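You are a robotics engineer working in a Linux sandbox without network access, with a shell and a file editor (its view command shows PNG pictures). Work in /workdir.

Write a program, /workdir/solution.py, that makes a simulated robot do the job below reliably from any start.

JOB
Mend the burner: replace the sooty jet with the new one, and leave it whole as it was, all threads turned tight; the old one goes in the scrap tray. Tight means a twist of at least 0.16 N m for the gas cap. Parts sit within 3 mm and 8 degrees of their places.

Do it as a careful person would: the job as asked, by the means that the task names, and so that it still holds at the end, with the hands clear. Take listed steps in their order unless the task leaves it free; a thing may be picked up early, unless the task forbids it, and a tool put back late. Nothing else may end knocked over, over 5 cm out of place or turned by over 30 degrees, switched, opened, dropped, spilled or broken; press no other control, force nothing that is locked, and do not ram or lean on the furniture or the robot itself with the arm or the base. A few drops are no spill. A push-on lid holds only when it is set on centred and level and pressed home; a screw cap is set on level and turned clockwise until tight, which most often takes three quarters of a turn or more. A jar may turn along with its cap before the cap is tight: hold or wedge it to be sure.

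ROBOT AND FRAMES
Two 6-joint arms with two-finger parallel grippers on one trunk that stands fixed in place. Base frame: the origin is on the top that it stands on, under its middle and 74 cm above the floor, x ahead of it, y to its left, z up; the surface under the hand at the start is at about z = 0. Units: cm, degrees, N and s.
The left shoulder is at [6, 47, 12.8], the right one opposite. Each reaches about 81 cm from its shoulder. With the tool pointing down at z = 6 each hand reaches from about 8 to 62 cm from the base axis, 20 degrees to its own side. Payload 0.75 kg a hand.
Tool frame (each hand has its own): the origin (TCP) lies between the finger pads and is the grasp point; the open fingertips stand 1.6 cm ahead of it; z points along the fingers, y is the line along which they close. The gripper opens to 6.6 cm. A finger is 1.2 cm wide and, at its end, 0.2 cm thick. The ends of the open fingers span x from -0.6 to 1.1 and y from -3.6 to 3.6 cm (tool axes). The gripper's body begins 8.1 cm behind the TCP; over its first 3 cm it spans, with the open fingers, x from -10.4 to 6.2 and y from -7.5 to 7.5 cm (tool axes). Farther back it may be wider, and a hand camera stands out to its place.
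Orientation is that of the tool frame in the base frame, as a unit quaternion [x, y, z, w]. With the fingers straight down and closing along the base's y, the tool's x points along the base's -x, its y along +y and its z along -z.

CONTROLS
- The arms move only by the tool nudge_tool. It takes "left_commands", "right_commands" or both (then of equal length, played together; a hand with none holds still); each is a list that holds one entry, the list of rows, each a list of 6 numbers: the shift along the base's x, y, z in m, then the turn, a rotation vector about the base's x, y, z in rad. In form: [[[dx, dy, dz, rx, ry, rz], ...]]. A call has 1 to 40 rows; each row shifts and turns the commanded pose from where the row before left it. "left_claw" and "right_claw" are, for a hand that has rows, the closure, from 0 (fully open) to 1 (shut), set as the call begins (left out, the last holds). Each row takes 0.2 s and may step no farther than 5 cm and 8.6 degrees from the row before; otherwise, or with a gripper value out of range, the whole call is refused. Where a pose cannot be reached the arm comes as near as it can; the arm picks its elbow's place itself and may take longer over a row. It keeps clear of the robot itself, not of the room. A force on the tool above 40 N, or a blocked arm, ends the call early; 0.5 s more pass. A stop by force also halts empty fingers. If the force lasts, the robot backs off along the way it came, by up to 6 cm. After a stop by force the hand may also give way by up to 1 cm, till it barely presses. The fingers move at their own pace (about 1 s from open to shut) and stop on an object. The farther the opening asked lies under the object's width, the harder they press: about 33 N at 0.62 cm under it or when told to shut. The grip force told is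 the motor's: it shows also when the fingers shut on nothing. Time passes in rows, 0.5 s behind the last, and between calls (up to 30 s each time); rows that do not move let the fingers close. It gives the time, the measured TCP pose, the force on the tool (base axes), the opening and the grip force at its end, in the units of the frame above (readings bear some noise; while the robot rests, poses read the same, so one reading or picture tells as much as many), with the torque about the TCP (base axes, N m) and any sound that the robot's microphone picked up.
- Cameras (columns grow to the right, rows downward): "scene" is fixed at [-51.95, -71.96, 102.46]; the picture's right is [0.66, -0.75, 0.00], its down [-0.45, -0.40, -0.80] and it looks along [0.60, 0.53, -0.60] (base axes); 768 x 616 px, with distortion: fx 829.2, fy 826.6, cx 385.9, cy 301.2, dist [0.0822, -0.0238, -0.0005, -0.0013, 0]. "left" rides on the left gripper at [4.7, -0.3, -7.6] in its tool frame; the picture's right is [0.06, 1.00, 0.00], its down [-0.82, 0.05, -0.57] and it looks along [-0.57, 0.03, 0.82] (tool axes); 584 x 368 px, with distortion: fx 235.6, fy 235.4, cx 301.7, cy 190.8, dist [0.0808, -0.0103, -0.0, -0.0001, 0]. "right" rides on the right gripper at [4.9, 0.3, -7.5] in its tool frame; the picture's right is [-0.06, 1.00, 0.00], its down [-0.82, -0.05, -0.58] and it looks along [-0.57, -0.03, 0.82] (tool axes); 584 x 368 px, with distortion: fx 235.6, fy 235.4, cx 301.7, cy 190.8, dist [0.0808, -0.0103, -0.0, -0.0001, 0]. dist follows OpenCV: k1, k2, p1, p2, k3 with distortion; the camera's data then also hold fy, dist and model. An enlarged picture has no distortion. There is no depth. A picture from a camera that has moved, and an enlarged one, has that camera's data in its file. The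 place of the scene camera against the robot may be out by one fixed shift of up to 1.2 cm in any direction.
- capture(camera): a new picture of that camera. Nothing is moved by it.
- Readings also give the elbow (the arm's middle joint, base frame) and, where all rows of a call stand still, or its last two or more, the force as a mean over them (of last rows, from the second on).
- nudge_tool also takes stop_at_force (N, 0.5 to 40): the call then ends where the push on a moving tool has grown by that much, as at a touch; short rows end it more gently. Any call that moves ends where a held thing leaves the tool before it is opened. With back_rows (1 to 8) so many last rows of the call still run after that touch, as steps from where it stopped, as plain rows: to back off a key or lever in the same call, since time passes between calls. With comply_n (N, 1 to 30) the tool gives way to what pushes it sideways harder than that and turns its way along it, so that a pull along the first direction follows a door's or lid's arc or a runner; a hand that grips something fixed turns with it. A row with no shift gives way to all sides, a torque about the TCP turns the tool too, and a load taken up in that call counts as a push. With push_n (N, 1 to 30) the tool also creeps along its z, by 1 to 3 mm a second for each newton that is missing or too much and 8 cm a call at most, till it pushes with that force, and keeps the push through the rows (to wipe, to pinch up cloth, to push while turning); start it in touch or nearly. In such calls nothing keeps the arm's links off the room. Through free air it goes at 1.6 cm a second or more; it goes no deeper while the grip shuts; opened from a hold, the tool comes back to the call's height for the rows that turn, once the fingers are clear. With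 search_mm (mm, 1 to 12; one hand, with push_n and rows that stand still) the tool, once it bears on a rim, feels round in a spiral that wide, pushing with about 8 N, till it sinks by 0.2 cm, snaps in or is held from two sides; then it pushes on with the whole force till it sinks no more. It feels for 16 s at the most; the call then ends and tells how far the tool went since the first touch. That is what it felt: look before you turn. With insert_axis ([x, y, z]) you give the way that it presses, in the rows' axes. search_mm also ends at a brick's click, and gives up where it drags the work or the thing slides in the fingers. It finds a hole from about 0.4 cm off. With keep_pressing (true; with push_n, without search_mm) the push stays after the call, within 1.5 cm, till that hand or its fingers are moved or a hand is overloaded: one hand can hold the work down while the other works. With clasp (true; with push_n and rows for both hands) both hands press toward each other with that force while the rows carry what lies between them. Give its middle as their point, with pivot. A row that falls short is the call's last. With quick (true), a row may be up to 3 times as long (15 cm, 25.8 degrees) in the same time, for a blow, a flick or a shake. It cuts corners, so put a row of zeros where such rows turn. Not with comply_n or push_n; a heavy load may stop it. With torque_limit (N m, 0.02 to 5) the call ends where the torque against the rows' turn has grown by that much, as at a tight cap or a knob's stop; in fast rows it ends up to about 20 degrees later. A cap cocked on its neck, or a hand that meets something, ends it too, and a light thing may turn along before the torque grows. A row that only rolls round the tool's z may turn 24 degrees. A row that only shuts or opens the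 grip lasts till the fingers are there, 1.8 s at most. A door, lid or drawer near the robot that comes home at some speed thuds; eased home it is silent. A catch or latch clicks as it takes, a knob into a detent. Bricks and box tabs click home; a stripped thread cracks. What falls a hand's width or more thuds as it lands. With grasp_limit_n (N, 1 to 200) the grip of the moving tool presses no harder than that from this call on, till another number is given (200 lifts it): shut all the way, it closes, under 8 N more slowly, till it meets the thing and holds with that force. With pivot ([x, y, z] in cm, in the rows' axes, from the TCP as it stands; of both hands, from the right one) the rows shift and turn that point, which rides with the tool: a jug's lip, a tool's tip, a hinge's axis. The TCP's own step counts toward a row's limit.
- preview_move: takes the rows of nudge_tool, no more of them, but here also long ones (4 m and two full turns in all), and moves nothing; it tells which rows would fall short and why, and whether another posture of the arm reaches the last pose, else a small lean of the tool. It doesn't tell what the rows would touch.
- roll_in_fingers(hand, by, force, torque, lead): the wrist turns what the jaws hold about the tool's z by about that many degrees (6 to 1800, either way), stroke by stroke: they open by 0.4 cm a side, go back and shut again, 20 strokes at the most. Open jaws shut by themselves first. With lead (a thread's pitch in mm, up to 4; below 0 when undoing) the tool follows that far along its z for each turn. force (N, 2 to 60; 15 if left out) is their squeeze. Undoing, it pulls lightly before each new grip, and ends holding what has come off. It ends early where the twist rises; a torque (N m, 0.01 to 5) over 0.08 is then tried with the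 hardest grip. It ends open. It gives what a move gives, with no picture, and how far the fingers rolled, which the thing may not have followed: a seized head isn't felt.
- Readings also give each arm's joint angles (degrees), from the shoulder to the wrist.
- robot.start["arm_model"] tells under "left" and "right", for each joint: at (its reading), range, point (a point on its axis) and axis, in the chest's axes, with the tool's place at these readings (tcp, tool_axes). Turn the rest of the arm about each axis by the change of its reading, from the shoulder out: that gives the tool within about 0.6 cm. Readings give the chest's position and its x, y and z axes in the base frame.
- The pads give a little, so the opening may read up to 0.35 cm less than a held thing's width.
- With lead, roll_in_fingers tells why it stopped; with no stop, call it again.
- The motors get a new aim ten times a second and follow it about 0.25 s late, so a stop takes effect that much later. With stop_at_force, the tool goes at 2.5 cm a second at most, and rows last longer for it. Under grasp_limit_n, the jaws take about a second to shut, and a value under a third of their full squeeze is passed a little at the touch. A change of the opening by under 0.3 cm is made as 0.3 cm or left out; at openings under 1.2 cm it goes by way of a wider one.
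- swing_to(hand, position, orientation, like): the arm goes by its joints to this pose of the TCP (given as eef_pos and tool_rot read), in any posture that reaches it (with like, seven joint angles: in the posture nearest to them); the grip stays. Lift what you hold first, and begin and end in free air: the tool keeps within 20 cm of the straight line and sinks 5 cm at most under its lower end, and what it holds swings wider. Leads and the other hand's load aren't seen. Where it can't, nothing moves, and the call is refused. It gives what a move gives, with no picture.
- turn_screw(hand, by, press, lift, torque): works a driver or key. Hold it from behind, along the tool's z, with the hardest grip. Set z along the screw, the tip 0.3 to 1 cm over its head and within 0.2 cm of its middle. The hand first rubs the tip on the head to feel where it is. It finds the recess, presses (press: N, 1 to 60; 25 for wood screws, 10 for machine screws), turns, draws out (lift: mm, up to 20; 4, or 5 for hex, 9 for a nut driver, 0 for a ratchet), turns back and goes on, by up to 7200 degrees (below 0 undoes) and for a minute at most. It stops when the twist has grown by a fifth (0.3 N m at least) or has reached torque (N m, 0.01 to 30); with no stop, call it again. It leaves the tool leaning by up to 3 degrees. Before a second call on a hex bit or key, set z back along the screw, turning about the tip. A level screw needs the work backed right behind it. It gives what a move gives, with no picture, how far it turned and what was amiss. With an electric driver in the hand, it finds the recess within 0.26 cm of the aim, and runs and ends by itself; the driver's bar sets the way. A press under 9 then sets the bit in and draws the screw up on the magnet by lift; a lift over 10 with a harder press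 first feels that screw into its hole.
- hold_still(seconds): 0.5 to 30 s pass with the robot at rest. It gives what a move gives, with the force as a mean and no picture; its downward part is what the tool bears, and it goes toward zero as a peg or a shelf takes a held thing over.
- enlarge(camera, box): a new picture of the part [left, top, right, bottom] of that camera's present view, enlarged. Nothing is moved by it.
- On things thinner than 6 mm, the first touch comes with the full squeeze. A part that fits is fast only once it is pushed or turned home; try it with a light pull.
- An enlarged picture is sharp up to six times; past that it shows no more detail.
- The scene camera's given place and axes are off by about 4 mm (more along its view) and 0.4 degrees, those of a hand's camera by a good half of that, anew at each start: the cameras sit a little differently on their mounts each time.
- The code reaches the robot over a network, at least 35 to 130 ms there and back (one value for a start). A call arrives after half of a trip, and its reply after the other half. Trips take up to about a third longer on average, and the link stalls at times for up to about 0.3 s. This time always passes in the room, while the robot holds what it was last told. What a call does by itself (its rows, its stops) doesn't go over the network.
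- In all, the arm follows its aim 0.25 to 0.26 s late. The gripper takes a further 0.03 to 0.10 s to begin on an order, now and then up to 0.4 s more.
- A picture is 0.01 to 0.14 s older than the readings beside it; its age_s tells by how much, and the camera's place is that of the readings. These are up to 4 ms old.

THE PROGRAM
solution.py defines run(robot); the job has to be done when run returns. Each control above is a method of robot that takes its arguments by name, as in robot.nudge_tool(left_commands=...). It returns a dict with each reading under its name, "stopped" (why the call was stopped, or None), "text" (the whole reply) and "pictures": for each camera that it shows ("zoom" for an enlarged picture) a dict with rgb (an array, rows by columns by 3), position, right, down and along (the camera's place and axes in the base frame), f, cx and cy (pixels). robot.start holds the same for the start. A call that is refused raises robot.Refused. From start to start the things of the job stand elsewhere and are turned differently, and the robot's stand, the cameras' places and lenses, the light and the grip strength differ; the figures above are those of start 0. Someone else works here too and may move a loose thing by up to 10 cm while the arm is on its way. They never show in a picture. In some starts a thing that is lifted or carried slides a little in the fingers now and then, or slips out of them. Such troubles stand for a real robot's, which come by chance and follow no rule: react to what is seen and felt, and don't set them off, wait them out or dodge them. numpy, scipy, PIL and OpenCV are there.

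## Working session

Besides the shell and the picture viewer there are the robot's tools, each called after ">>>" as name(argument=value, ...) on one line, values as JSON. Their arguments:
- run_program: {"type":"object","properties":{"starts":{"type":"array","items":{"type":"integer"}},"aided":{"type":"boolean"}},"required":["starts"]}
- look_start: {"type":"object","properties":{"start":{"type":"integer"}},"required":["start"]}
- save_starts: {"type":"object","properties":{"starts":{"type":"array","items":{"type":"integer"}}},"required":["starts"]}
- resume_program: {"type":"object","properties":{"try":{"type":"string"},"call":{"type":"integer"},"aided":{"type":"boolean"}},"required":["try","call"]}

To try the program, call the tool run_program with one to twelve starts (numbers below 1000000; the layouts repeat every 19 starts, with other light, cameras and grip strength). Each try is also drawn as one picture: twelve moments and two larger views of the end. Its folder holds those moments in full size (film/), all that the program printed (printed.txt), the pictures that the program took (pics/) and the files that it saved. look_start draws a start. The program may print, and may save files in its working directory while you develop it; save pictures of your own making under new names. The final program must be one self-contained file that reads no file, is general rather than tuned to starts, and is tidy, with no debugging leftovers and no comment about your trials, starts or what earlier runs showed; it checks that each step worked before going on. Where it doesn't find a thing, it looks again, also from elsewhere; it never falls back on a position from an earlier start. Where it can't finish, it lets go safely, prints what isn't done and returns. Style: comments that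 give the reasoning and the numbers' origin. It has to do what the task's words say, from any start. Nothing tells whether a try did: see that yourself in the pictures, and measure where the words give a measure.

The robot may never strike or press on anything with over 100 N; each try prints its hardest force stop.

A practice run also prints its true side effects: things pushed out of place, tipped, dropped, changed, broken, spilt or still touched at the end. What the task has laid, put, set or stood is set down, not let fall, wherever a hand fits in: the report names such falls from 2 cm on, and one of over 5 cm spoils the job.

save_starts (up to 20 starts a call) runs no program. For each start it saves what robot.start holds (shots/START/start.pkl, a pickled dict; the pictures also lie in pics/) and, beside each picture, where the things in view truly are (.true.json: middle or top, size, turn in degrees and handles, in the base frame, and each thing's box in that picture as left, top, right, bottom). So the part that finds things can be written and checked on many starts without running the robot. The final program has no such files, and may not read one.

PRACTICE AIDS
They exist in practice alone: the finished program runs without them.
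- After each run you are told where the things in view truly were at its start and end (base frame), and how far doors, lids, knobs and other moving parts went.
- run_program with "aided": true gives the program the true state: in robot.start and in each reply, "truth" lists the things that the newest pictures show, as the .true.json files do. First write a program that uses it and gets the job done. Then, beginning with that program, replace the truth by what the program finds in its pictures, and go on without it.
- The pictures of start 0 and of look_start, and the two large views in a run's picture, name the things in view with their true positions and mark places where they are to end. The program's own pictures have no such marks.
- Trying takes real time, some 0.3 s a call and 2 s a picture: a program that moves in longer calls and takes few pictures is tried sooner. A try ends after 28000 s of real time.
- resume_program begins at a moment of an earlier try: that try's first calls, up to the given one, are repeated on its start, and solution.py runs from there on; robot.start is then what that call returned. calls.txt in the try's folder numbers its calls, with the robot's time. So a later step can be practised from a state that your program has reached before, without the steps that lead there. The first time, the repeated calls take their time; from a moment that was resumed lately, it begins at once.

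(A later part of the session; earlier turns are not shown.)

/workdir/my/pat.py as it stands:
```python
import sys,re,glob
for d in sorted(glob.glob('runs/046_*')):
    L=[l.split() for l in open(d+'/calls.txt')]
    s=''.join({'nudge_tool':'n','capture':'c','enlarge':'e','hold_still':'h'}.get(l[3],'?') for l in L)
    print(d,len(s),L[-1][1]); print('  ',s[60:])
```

>>> run_program(starts=[700,701,702,703,704,705,706,707,708,709,710,711])

```text
start 700: the program ran to its end; ended at 502 s after 260 calls; force stops 0; side effects: none; picture: runs/048_start700/film.png
truly, at the start (base frame, cm): new jet middle [34.4, -9.0, 0.6], turned -150.0 degrees; gas cap middle [22.0, -8.0, 15.8], turned -90.0 degrees; scrap tray middle [22.0, 28.0, 1.4], turned -90.0 degrees; leaflet middle [61.4, -6.3, 13.3], turned -98.0 degrees
truly, at the end (base frame, cm): gas cap middle [22.0, -8.0, 15.8], turned 72.0 degrees; sooty jet middle [22.3, 27.8, 1.0], turned 174.0 degrees; scrap tray top [22.0, 28.0, 0.4], turned -90.0 degrees; scrap tray middle [22.0, 28.0, 1.4], turned -90.0 degrees
truly, parts that move: ball valve lever turns from 90 (shut) to 0 (open) degrees: 0 at the start, 0 to 0 on the way, 0 at the end
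The burner is mended, and the sooty jet lies in the scrap tray.

start 701: the program ran to its end; ended at 538 s after 277 calls; force stops 0; side effects: none; picture: runs/048_start701/film.png
truly, at the start (base frame, cm): new jet middle [32.5, -28.0, 0.6], turned 160.0 degrees; gas cap middle [27.0, -8.0, 15.8], turned -90.0 degrees; scrap tray top [27.0, 28.0, 0.4], turned -90.0 degrees; scrap tray middle [27.0, 28.0, 1.4], turned -90.0 degrees
truly, at the end (base frame, cm): gas cap middle [27.0, -8.0, 15.8], turned 43.0 degrees; sooty jet middle [27.3, 27.9, 1.0], turned 170.0 degrees; scrap tray top [27.0, 28.0, 0.4], turned -90.0 degrees; scrap tray middle [27.0, 28.0, 1.4], turned -90.0 degrees
The burner is mended, and the sooty jet lies in the scrap tray.

start 702: the program ran to its end; ended at 608 s after 309 calls; force stops 0; side effects: none; picture: runs/048_start702/film.png
truly, at the start (base frame, cm): new jet middle [11.6, -27.2, 0.6], turned -87.0 degrees; gas cap middle [22.0, 2.0, 15.8], turned -90.0 degrees; scrap tray top [22.0, 38.0, 0.4], turned -90.0 degrees; leaflet middle [50.0, -0.2, 13.3], turned -76.0 degrees; scrap tray middle [22.0, 38.0, 1.4], turned -90.0 degrees
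truly, at the end (base frame, cm): gas cap middle [22.0, 2.0, 15.8], turned 58.0 degrees; sooty jet middle [21.6, 38.1, 1.0], turned -9.0 degrees; scrap tray top [22.0, 38.0, 0.4], turned -90.0 degrees; scrap tray middle [22.0, 38.0, 1.4], turned -90.0 degrees; ball valve lever middle [63.2, -52.0, 4.8], turned to 0.0 degrees (shut 90.0, open 0.0)
truly, parts that move: ball valve lever turns from 90 (shut) to 0 (open) degrees: 0 at the start, 0 to 0 on the way, 0 at the end
The burner is mended, and the sooty jet lies in the scrap tray.

start 703: the program ran to its end; ended at 587 s after 292 calls; force stops 0; side effects: none; picture: runs/048_start703/film.png
truly, at the start (base frame, cm): new jet middle [24.2, -4.5, 1.0], turned 98.0 degrees; gas cap middle [27.0, 2.0, 15.8], turned -90.0 degrees; scrap tray top [27.0, 38.0, 0.4], turned -90.0 degrees; scrap tray middle [27.0, 38.0, 1.4], turned -90.0 degrees; leaflet middle [52.1, 1.7, 13.3], turned -92.0 degrees
truly, at the end (base frame, cm): gas cap middle [27.0, 2.0, 15.8], turned 90.0 degrees; sooty jet middle [26.9, 38.4, 1.0], turned -101.0 degrees; scrap tray top [27.0, 38.0, 0.4], turned -90.0 degrees; scrap tray middle [27.0, 38.0, 1.4], turned -90.0 degrees
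truly, parts that move: ball valve lever turns from 90 (shut) to 0 (open) degrees: 0 at the start, 0 to 0 on the way, 0 at the end
The burner is mended, and the sooty jet lies in the scrap tray.

start 704: the program ran to its end; ended at 615 s after 303 calls; force stops 0; side effects: none; picture: runs/048_start704/film.png
truly, at the start (base frame, cm): new jet middle [44.5, -18.5, 0.6], turned -82.0 degrees; gas cap middle [27.0, 2.0, 15.8], turned -90.0 degrees; scrap tray top [27.0, 38.0, 0.4], turned -90.0 degrees; scrap tray middle [27.0, 38.0, 1.4], turned -90.0 degrees; leaflet middle [63.1, 10.3, 13.3], turned -96.0 degrees
truly, at the end (base frame, cm): gas cap middle [27.0, 2.0, 15.8], turned 31.0 degrees; sooty jet middle [27.0, 38.4, 1.0], turned -100.0 degrees; scrap tray top [27.0, 38.0, 0.4], turned -90.0 degrees; scrap tray middle [27.0, 38.0, 1.4], turned -90.0 degrees
truly, parts that move: ball valve lever turns from 90 (shut) to 0 (open) degrees: 0 at the start, 0 to 0 on the way, 0 at the end
The burner is mended, and the sooty jet lies in the scrap tray.

start 705: the program ran to its end; ended at 582 s after 315 calls; force stops 0; side effects: none; picture: runs/048_start705/film.png
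truly, at the start (base frame, cm): new jet middle [25.0, -37.4, 0.6], turned 81.0 degrees; gas cap middle [22.0, -8.0, 15.8], turned -90.0 degrees; scrap tray top [22.0, 28.0, 0.4], turned -90.0 degrees; scrap tray middle [22.0, 28.0, 1.4], turned -90.0 degrees; leaflet middle [56.8, 1.5, 13.3], turned -77.0 degrees
truly, at the end (base frame, cm): gas cap middle [22.0, -8.0, 15.8], turned 88.0 degrees; sooty jet middle [22.5, 28.0, 1.0], turned 169.0 degrees; scrap tray top [22.0, 28.0, 0.4], turned -90.0 degrees; scrap tray middle [22.0, 28.0, 1.4], turned -90.0 degrees
truly, parts that move: ball valve lever turns from 90 (shut) to 0 (open) degrees: 0 at the start, 0 to 0 on the way, 0 at the end
The burner is mended, and the sooty jet lies in the scrap tray.

start 706: the program ran to its end; ended at 560 s after 270 calls; force stops 0; side effects: none; picture: runs/048_start706/film.png
truly, at the start (base frame, cm): new jet middle [16.7, -12.5, 0.6], turned 83.0 degrees; gas cap middle [22.0, 2.0, 15.8], turned -90.0 degrees; scrap tray top [22.0, 38.0, 0.4], turned -90.0 degrees; scrap tray middle [22.0, 38.0, 1.4], turned -90.0 degrees; ball valve lever middle [63.2, -52.0, 4.8], turned to 0.0 degrees (shut 90.0, open 0.0)
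truly, at the end (base frame, cm): gas cap middle [22.0, 2.0, 15.8], turned 81.0 degrees; sooty jet middle [22.4, 38.0, 1.0], turned 170.0 degrees; scrap tray top [22.0, 38.0, 0.4], turned -90.0 degrees; scrap tray middle [22.0, 38.0, 1.4], turned -90.0 degrees; ball valve lever middle [63.2, -52.0, 4.8], turned to 0.0 degrees (shut 90.0, open 0.0)
truly, parts that move: ball valve lever turns from 90 (shut) to 0 (open) degrees: 0 at the start, 0 to 0 on the way, 0 at the end
The burner is mended, and the sooty jet lies in the scrap tray.

start 707: the program ran to its end; ended at 546 s after 288 calls; force stops 0; side effects: none; picture: runs/048_start707/film.png
truly, at the start (base frame, cm): new jet middle [27.9, -34.2, 0.6], turned 101.0 degrees; gas cap middle [22.0, -13.0, 15.8], turned -90.0 degrees; leaflet middle [57.2, -23.5, 13.3], turned -81.0 degrees; scrap tray middle [22.0, 23.0, 1.4], turned -90.0 degrees
truly, at the end (base frame, cm): gas cap middle [22.0, -13.0, 15.8], turned 44.0 degrees; sooty jet middle [21.7, 23.1, 1.0], turned 95.0 degrees; scrap tray top [22.0, 23.0, 0.4], turned -90.0 degrees; scrap tray middle [22.0, 23.0, 1.4], turned -90.0 degrees; leaflet middle [57.2, -23.5, 13.3], turned -81.0 degrees
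truly, parts that move: ball valve lever turns from 90 (shut) to 0 (open) degrees: 0 at the start, 0 to 0 on the way, 0 at the end
The burner is mended, and the sooty jet lies in the scrap tray.

start 708: the program ran to its end; ended at 633 s after 318 calls; force stops 0; side effects: none; picture: runs/048_start708/film.png
truly, at the start (base frame, cm): new jet middle [20.7, -24.9, 0.6], turned 25.0 degrees; gas cap middle [22.0, -13.0, 15.8], turned -90.0 degrees; scrap tray top [22.0, 23.0, 0.4], turned -90.0 degrees; scrap tray middle [22.0, 23.0, 1.4], turned -90.0 degrees; leaflet middle [60.4, -12.5, 13.3], turned -94.0 degrees
truly, at the end (base frame, cm): gas cap middle [22.0, -13.0, 15.8], turned 74.0 degrees; sooty jet middle [22.3, 22.7, 1.0], turned 169.0 degrees; scrap tray top [22.0, 23.0, 0.4], turned -90.0 degrees; scrap tray middle [22.0, 23.0, 1.4], turned -90.0 degrees
truly, parts that move: ball valve lever turns from 90 (shut) to 0 (open) degrees: 0 at the start, 0 to 0 on the way, 0 at the end
The burner is mended, and the sooty jet lies in the scrap tray.

start 709: the program ran to its end; ended at 513 s after 271 calls; force stops 0; side effects: none; picture: runs/048_start709/film.png
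truly, at the start (base frame, cm): new jet middle [10.7, -13.2, 0.6], turned -139.0 degrees; gas cap middle [27.0, 2.0, 15.8], turned -90.0 degrees; scrap tray top [27.0, 38.0, 0.4], turned -90.0 degrees; scrap tray middle [27.0, 38.0, 1.4], turned -90.0 degrees
truly, at the end (base frame, cm): gas cap middle [27.0, 2.0, 15.8], turned 87.0 degrees; sooty jet middle [27.0, 38.4, 1.0], turned -101.0 degrees; scrap tray top [27.0, 38.0, 0.4], turned -90.0 degrees; scrap tray middle [27.0, 38.0, 1.4], turned -90.0 degrees
truly, parts that move: ball valve lever turns from 90 (shut) to 0 (open) degrees: 0 at the start, 0 to 0 on the way, 0 at the end
The burner is mended, and the sooty jet lies in the scrap tray.

start 710: the program ran to its end; ended at 607 s after 307 calls; force stops 0; side effects: none; picture: runs/048_start710/film.png
truly, at the start (base frame, cm): new jet middle [23.8, -16.6, 0.6], turned -12.0 degrees; gas cap middle [22.0, -3.0, 15.8], turned -90.0 degrees; scrap tray top [22.0, 33.0, 0.4], turned -90.0 degrees; leaflet middle [50.3, -7.2, 13.3], turned -80.0 degrees; scrap tray middle [22.0, 33.0, 1.4], turned -90.0 degrees
truly, at the end (base frame, cm): gas cap middle [22.0, -3.0, 15.8], turned 0.0 degrees; sooty jet middle [21.8, 33.5, 1.0], turned -101.0 degrees; scrap tray top [22.0, 33.0, 0.4], turned -90.0 degrees; scrap tray middle [22.0, 33.0, 1.4], turned -90.0 degrees; ball valve lever middle [63.3, -57.0, 4.8], turned to 0.0 degrees (shut 90.0, open 0.0)
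truly, parts that move: ball valve lever turns from 90 (shut) to 0 (open) degrees: 0 at the start, 0 to 0 on the way, 0 at the end
The burner is mended, and the sooty jet lies in the scrap tray.

start 711: the program ran to its end; ended at 653 s after 346 calls; force stops 0; side effects: none; picture: runs/048_start711/film.png
truly, at the start (base frame, cm): new jet middle [13.1, -28.0, 0.6], turned -112.0 degrees; gas cap middle [27.0, 2.0, 15.8], turned -90.0 degrees; scrap tray top [27.0, 38.0, 0.4], turned -90.0 degrees; scrap tray middle [27.0, 38.0, 1.4], turned -90.0 degrees
truly, at the end (base frame, cm): gas cap middle [27.0, 2.0, 15.8], turned 28.0 degrees; sooty jet middle [27.0, 37.6, 1.0], turned -174.0 degrees; scrap tray top [27.0, 38.0, 0.4], turned -90.0 degrees; scrap tray middle [27.0, 38.0, 1.4], turned -90.0 degrees
truly, parts that move: ball valve lever turns from 90 (shut) to 0 (open) degrees: 0 at the start, 0 to 0 on the way, 0 at the end
The burner is mended, and the sooty jet lies in the scrap tray.
```

```bash
cd /workdir; md5sum solution.py runs/048_start711/solution.py; sed -i "s#runs/046_\*#runs/048_*#" my/pat.py; python3 my/pat.py
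```

```text
85b6dfa3ca954584dff901bbfcdc3387  solution.py
85b6dfa3ca954584dff901bbfcdc3387  runs/048_start711/solution.py
runs/048_start700 260 501.9
   nnnnnnnnnnnnnnnnnneennnnnnennnnenneeennnnneennnnneennneennnnneennnnennnennnnnneennnneeneenneennnnneeennnnneeeneeennennnnneennnenhnneeneennennnnnnnnnnnnnnnnnnnnnneennennnnnnnnnnnnnnnnnnnnnnnnnnncnnceen
runs/048_start701 277 538.2
   nennnnnnnnnnnnnnnnnnnnnnnneennnnnnennnnenneeennnnneennnneennneennnnneennnnennnennnnnneennenhnneeneenneennnnneeennnnneeeneeennennnnneennnnenhnneeneennennnnnnnnnnnnnnnnnnnnnnnnnneennennnnnnnnnnnnnnnnnnnnnnnnnnnnncnnceen
runs/048_start702 309 607.9
   nnnnnnnnnnnnnnnnnnnnnnnneennnnnennnnennneeennnnnnneennnnennhnneennneennnnneennnnennnennnnnnnneennnnnneeneenneennnnnneeennnnnnnneeeneeennnennnnneennnnenhnneeneennennnnnnnnnnnnnnnnnnnnnnnnneennennnnnnnnnnnnnnnnnnnnnnnnnnnnnnnnnnnnnnnnnnnnnnnnnnncnceen
runs/048_start703 292 587.5
   nnnnnnnnnnnnnnnnneennnnnnennnnennneeennnnneennnneennneennnnneennnnennneennnnnnhcnncnennennnnnneennnnnnneeneenneennnnneeennnenhnneeeneeennnennnnneennnnenhennhenneennnenhnneeneennennnnnnnnnnnnnnnnnnnnnneennennnnnnnnnnnnnnnnnnnnncnceen
runs/048_start704 303 614.7
   nnnnnnnnnnnnnnnnnnneennnnnennnnennneeennnnneennnnneennneennnnnneennnnennnennnnnhcnncnennennnnnnnneennnneeneenneennnnnneeennnnnennhenneeennennhnneeeneeennnennnnnnneennnnneeneennennnnnnnnnnnnnnnnnnnnnneennennnnnnnnnnnnnnnnnnnnnnnnnnnnnnnnncnceen
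runs/048_start705 315 581.8
   nnnnnnnnnnnnnnnnnnnneennnnhnneenneennnnnennnnenneeennnnnneennnnnnneennneennnnneennnnennneecnncnenneecnncnenneennnnnneennnneeneenneennnnneeennnnnnneeeneeennennnnneennnenhnneeneennennnnnnnnnnnnnnnnnnnnnnnneennennnnnnnnnnnnnnnnnnnnnnnnnnnnnnnnnnnnnnnncnnceen
runs/048_start706 270 559.5
   nnnnnnnnnnnnnnnnnnneennnnnnennnnennneeennnnnneennnnneennneennnnneennnnennennnnnneennnnneeneennneennnnnneeennnnneeeneeennnennnnnneennnenhnneeneennennnnnnnnnnnnnnnnnnnnnnneennennnnnnnnnnnnnnnnnnnnnnnnnnnnnncnceen
runs/048_start707 288 545.9
   nnnnnnnnnnnnnnnnneennnnnennnnenneeennnnneennnneennneennnnnneennnnennnennnnnneennnneeneenneennnnneeennnneeeneeennennnnneennnnenhnneeneennennnnnnnnnnnnnnnnnnnnnnnnnneennennnnnnnnnnnnnnnnnnnnnnnnnnnnnnnnnnnnnnnnnnnnnnnnnnnnncnnceen
runs/048_start708 318 632.5
   nncennnennnnnnnnnnnnnnnnnnnnnnneennnnnnnennnnnenneeennnnnneennnneennneennnnnneennnnennnennnnnneennnnneeneenneennnnnneeennnnnneeeneeennennnnneennnnennhenneennnnnenhnneeneennennnnnnnnnnnnnnnnnnnnnneennennnnnnnnnnnnnnnnnnnnnnnnnnnnnnnnnnnnnnnnnnnnnnnnnnncnnceen
runs/048_start709 271 512.9
   nnnnnnnnnnnnnnnnnnnnnnnneennnnnennnnennneeennnnnneennnneennneennnnneennnnennnennnnnneennnneeneenneennnnneeennnnnnneeeneeennnennnnneennnnenhnneeneennennnnnnnnnnnnnnnnnnnnnneennennnnnnnnnnnnnnnnnnnnnnnnnnnnncnceen
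runs/048_start710 307 606.8
   nnnnnnnnnnnnnnnnnnnnneennnnnnnennnnenneeennnnnnneennnnneennneennnnneennnnennnennnnnneennnnneeneenneennnnneeennnnneeeneeennennnnnnnhcnncnennennnnneennnnnenhnneeneennennnnnnnnnnnnnnnnnnnnnnnnnneennennnnnnnnnnnnnnnnnnnnnnnnnnnnnnnnnnnnnnnnnnnncnnceen
runs/048_start711 346 652.6
   nncncncncecnnceenceeencencencencencncnnceencncnceecnncecncncnecnncennennnnnnnnnnnnnnnnnnnnnnnneennnnnnennnnennneeennnnnneennnneennneennnnneennnnennnennnnnnnneennnneeneenneennnnneeennnennhnneeeneeennnennnnneennnnnnenhnneeneennennnnnnnnnnnnnnnnnnnnnnnneennennnnnnnnnnnnnnnnnnnnnnnnncnceen
```

View /workdir/runs/048_start711/film.png

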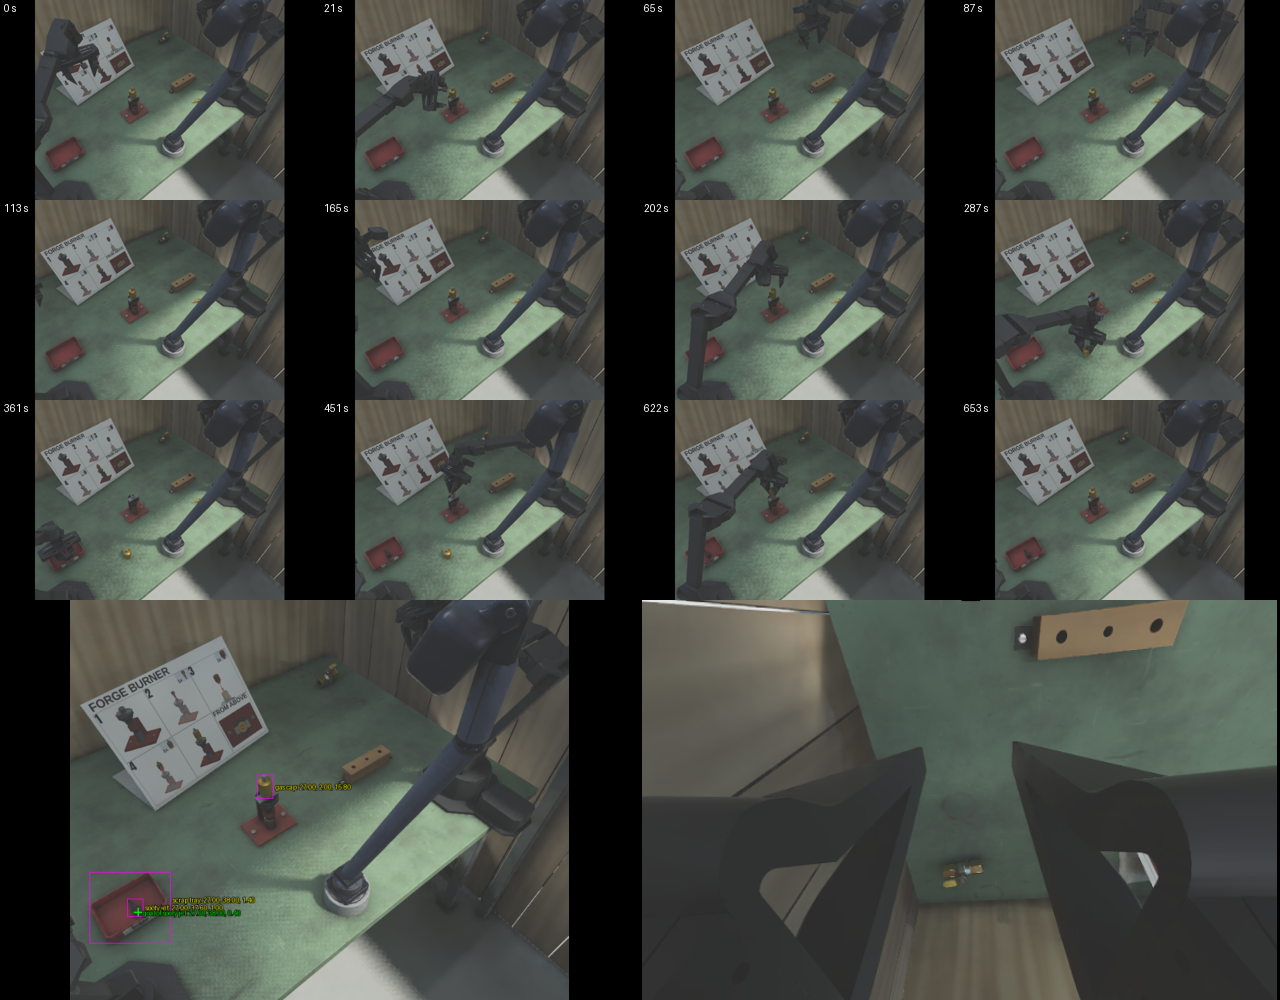

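```bash
cd /workdir; python3 - <<'E'
import glob,os,cv2,numpy as np
def pics(r):
    P=sorted(os.path.basename(p)[:-4] for p in glob.glob(f'runs/{r}/pics/*.png'))
    return [p for p in P if not p.startswith('000')]
def calls(r):
    return ''.join({'nudge_tool':'n','capture':'c','enlarge':'e','hold_still':'h'}[l.split()[3]] for l in open(f'runs/{r}/calls.txt'))
rows=[]
for r,pat,offs in [('048_start703','nhcncn',(-1,0,1,2)),('048_start704','nhcncn',(-1,0,1,2)),('048_start705','nnnnhnneennee',(-1,0,1,3)),('048_start705','eecnncnenn',(1,3,4,6)),('048_start710','nhcncn',(-1,0,1,2))]:
    P=pics(r); s=calls(r); k=s.index(pat,70); i=sum(c in 'ce' for c in s[:k])
    print(r,len(P),sum(c in 'ce' for c in s),k)
    ims=[]
    for o in offs:
        n=P[i+o]
        im=cv2.imread(f"runs/{r}/pics/{n}.png"); h,w=im.shape[:2]
        f=min(400/w,280/h); im=cv2.resize(im,(int(w*f),int(h*f)),interpolation=cv2.INTER_AREA)
        c=np.zeros((280,400,3),np.uint8); c[:im.shape[0],:im.shape[1]]=im
        cv2.putText(c,r[-3:]+' '+n,(4,16),0,0.55,(0,255,255),1); ims.append(c)
    rows.append(np.hstack(ims))
cv2.imwrite('my/extra_views3.png',np.vstack(rows))
import re
for d in sorted(glob.glob('runs/04[568]_*')):
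    s=calls(d[5:])
    # a hold_still that follows a lift (not a look or a search) marks a slip; one followed by a look and a lift marks a retried insertion
    slips=len(re.findall(r'nnnnh(?:nn)?c|eennnn+hnneennee',s)); retry=len(re.findall(r'henn',s))
    if slips or retry: print(d,'slips',slips,'insertion retries',retry)
E
```

```text
Traceback (most recent call last):
  File "<stdin>", line 9, in <module>
ValueError: substring not found
```

View /workdir/my/extra_views3.png

```text
The path /workdir/my/extra_views3.png does not exist. Please provide a valid path.
```

```bash
cd /workdir; cat > my/slips.py <<'E'
import glob,os,cv2,re,numpy as np
def pics(r):
    P=sorted(os.path.basename(p)[:-4] for p in glob.glob(f'runs/{r}/pics/*.png'))
    return [p for p in P if not p.startswith('000')]
def calls(r):
    return ''.join({'nudge_tool':'n','capture':'c','enlarge':'e','hold_still':'h'}[l.split()[3]] for l in open(f'runs/{r}/calls.txt'))
rows=[]
for r,pat,offs in [('048_start703','nhc',(-1,0,1,2)),('048_start704','nhc',(-1,0,1,2)),('048_start705','nnnnhnneennee',(-1,0,1,3)),('048_start705','eecnncnenn',(1,3,4,6)),('048_start710','nhc',(-1,0,1,2))]:
    P=pics(r); s=calls(r); k=s.index(pat,70); i=sum(c in 'ce' for c in s[:k])
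    print(r,len(P),sum(c in 'ce' for c in s),k)
    ims=[]
    for o in offs:
        n=P[i+o]
        im=cv2.imread(f"runs/{r}/pics/{n}.png"); h,w=im.shape[:2]
        f=min(400/w,280/h); im=cv2.resize(im,(int(w*f),int(h*f)),interpolation=cv2.INTER_AREA)
        c=np.zeros((280,400,3),np.uint8); c[:im.shape[0],:im.shape[1]]=im
        cv2.putText(c,r[-3:]+' '+n,(4,16),0,0.55,(0,255,255),1); ims.append(c)
    rows.append(np.hstack(ims))
cv2.imwrite('my/extra_views3.png',np.vstack(rows))
for d in sorted(glob.glob('runs/04[568]_*')):
    s=calls(d[5:])
    ctx=[s[m.start()-7:m.end()+7] for m in re.finditer('h',s)]
    print(d[5:],*ctx)
E
python3 my/slips.py
```

```text
048_start703 89 89 137
048_start704 88 88 138
048_start705 93 93 82
048_start705 93 93 148
048_start710 83 83 189
045_start600 ennnennhnneeene nnnnnenhnneenee
045_start601
045_start602 ennnnenhnneenee
045_start603 ennnnenhnneenee
045_start604 eennnenhnneenee
045_start605 eennnenhnneenee
045_start606 nnnnennhenneenn neennenhennhnne nenhennhnneenee
045_start607 neennnnhnneenne nnnnennhnneeene nnnnnenhnneenee
045_start608 ennnennhnneeene ennnennhenneenn ennnnenhnneenee
045_start609 eennennhnneeene eennnenhnneenee
045_start610 nnnnnenhnneenee
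045_start611 ennnnenhenhnnee nnenhenhnneenee
046_start612 nnnnennhnneenee
046_start613
046_start614 neennnnhnneenne ennnennhnneeene
046_start615
046_start616 neennnnhnneenne ennnennhnneeene
046_start617 nnnnnenhnneenee
046_start618 nennnnnhnncncne ennnnenhnneenee
046_start619 eennennhnneeene
046_start620 neennenhnneenee
046_start621 eeennenhnneeene nnnnnenhnneenee
046_start622 eennnenhnneenee
046_start623 ennnnenhnneenee
048_start700 eennnenhnneenee
048_start701 neennenhnneenee ennnnenhnneenee
048_start702 nnnnennhnneennn ennnnenhnneenee
048_start703 ennnnnnhcnncnen eennnenhnneeene ennnnenhennhenn nenhennhenneenn eennnenhnneenee
048_start704 nennnnnhcnncnen nnnnennhenneeen eennennhnneeene
048_start705 neennnnhnneenne eennnenhnneenee
048_start706 eennnenhnneenee
048_start707 ennnnenhnneenee
048_start708 nnnnennhenneenn nnnnnenhnneenee
048_start709 ennnnenhnneenee
048_start710 nnnnnnnhcnncnen nnnnnenhnneenee
048_start711 ennnennhnneeene nnnnnenhnneenee
```

View /workdir/my/extra_views3.png

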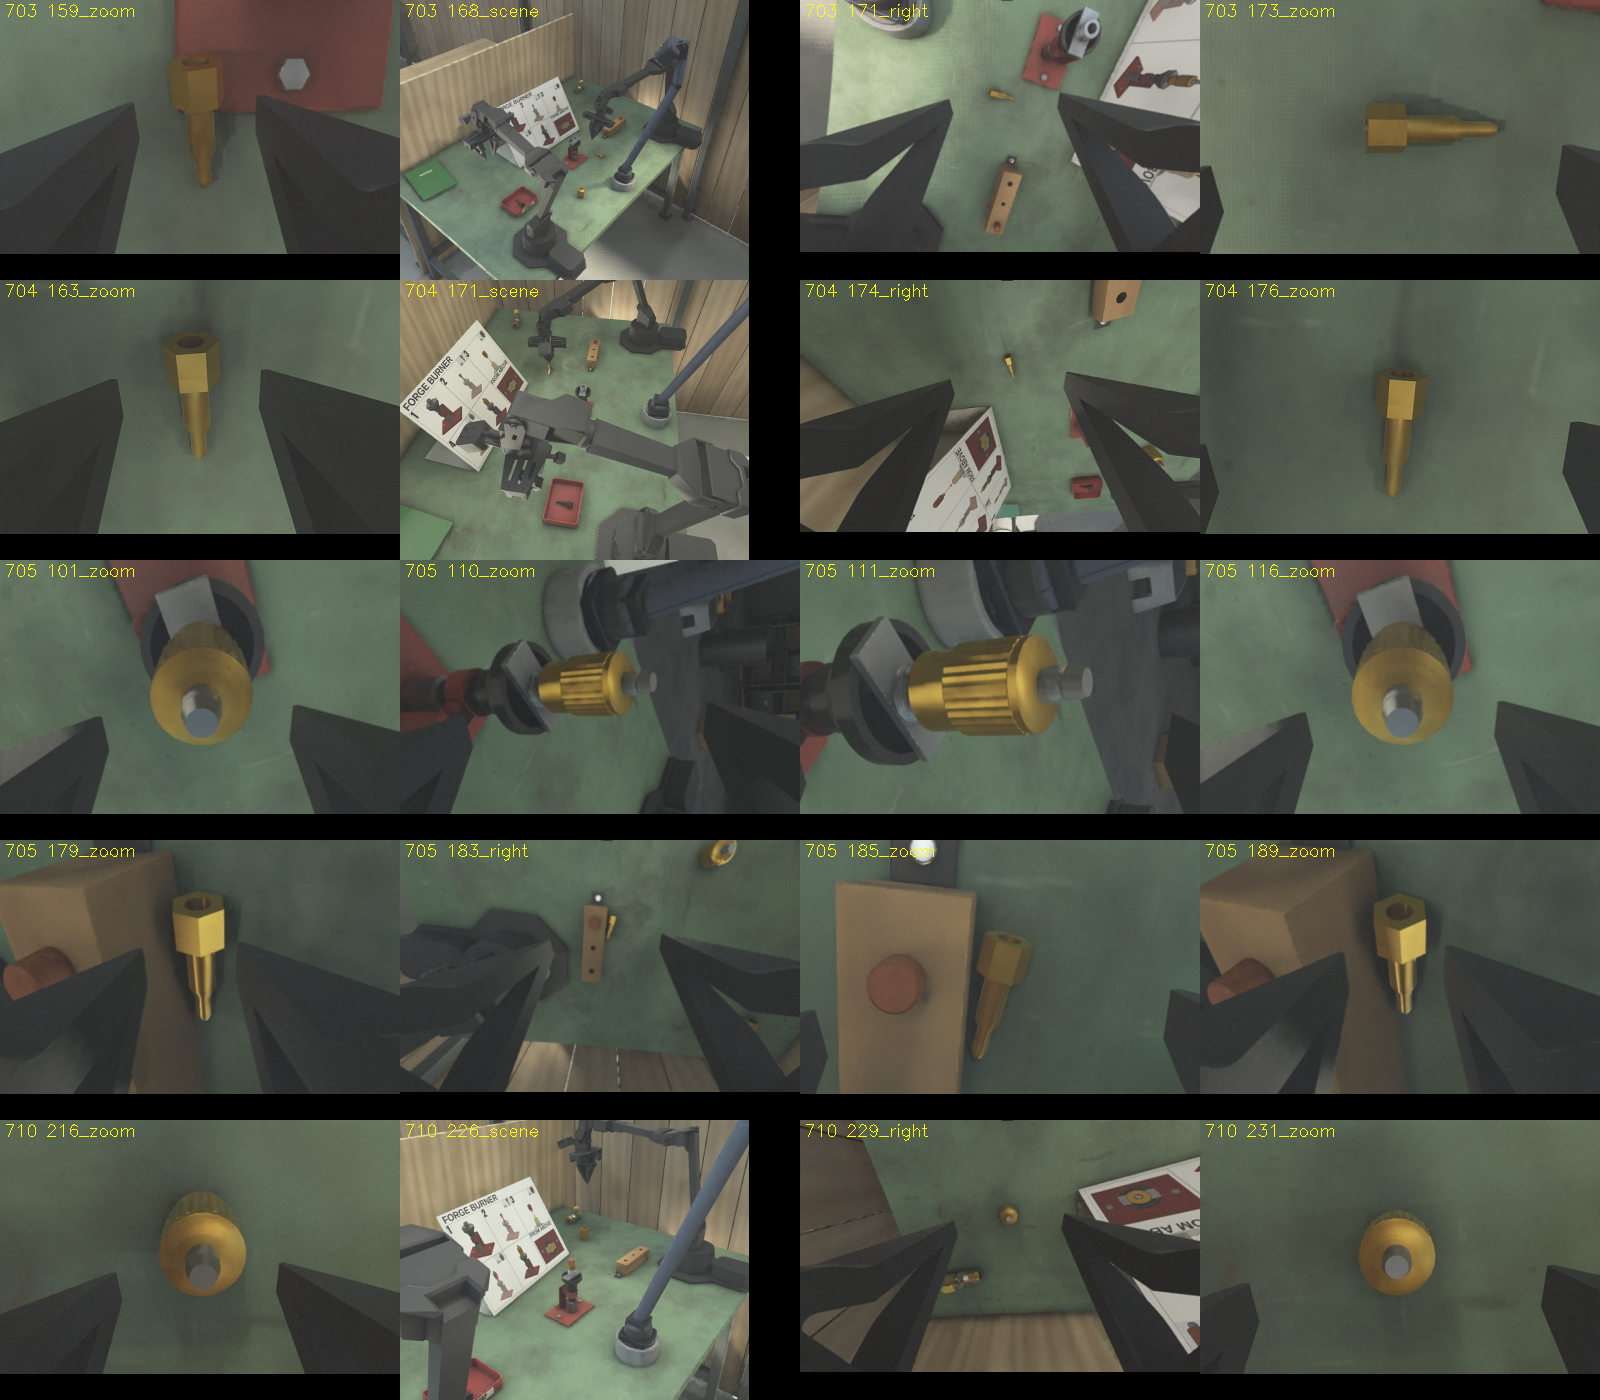

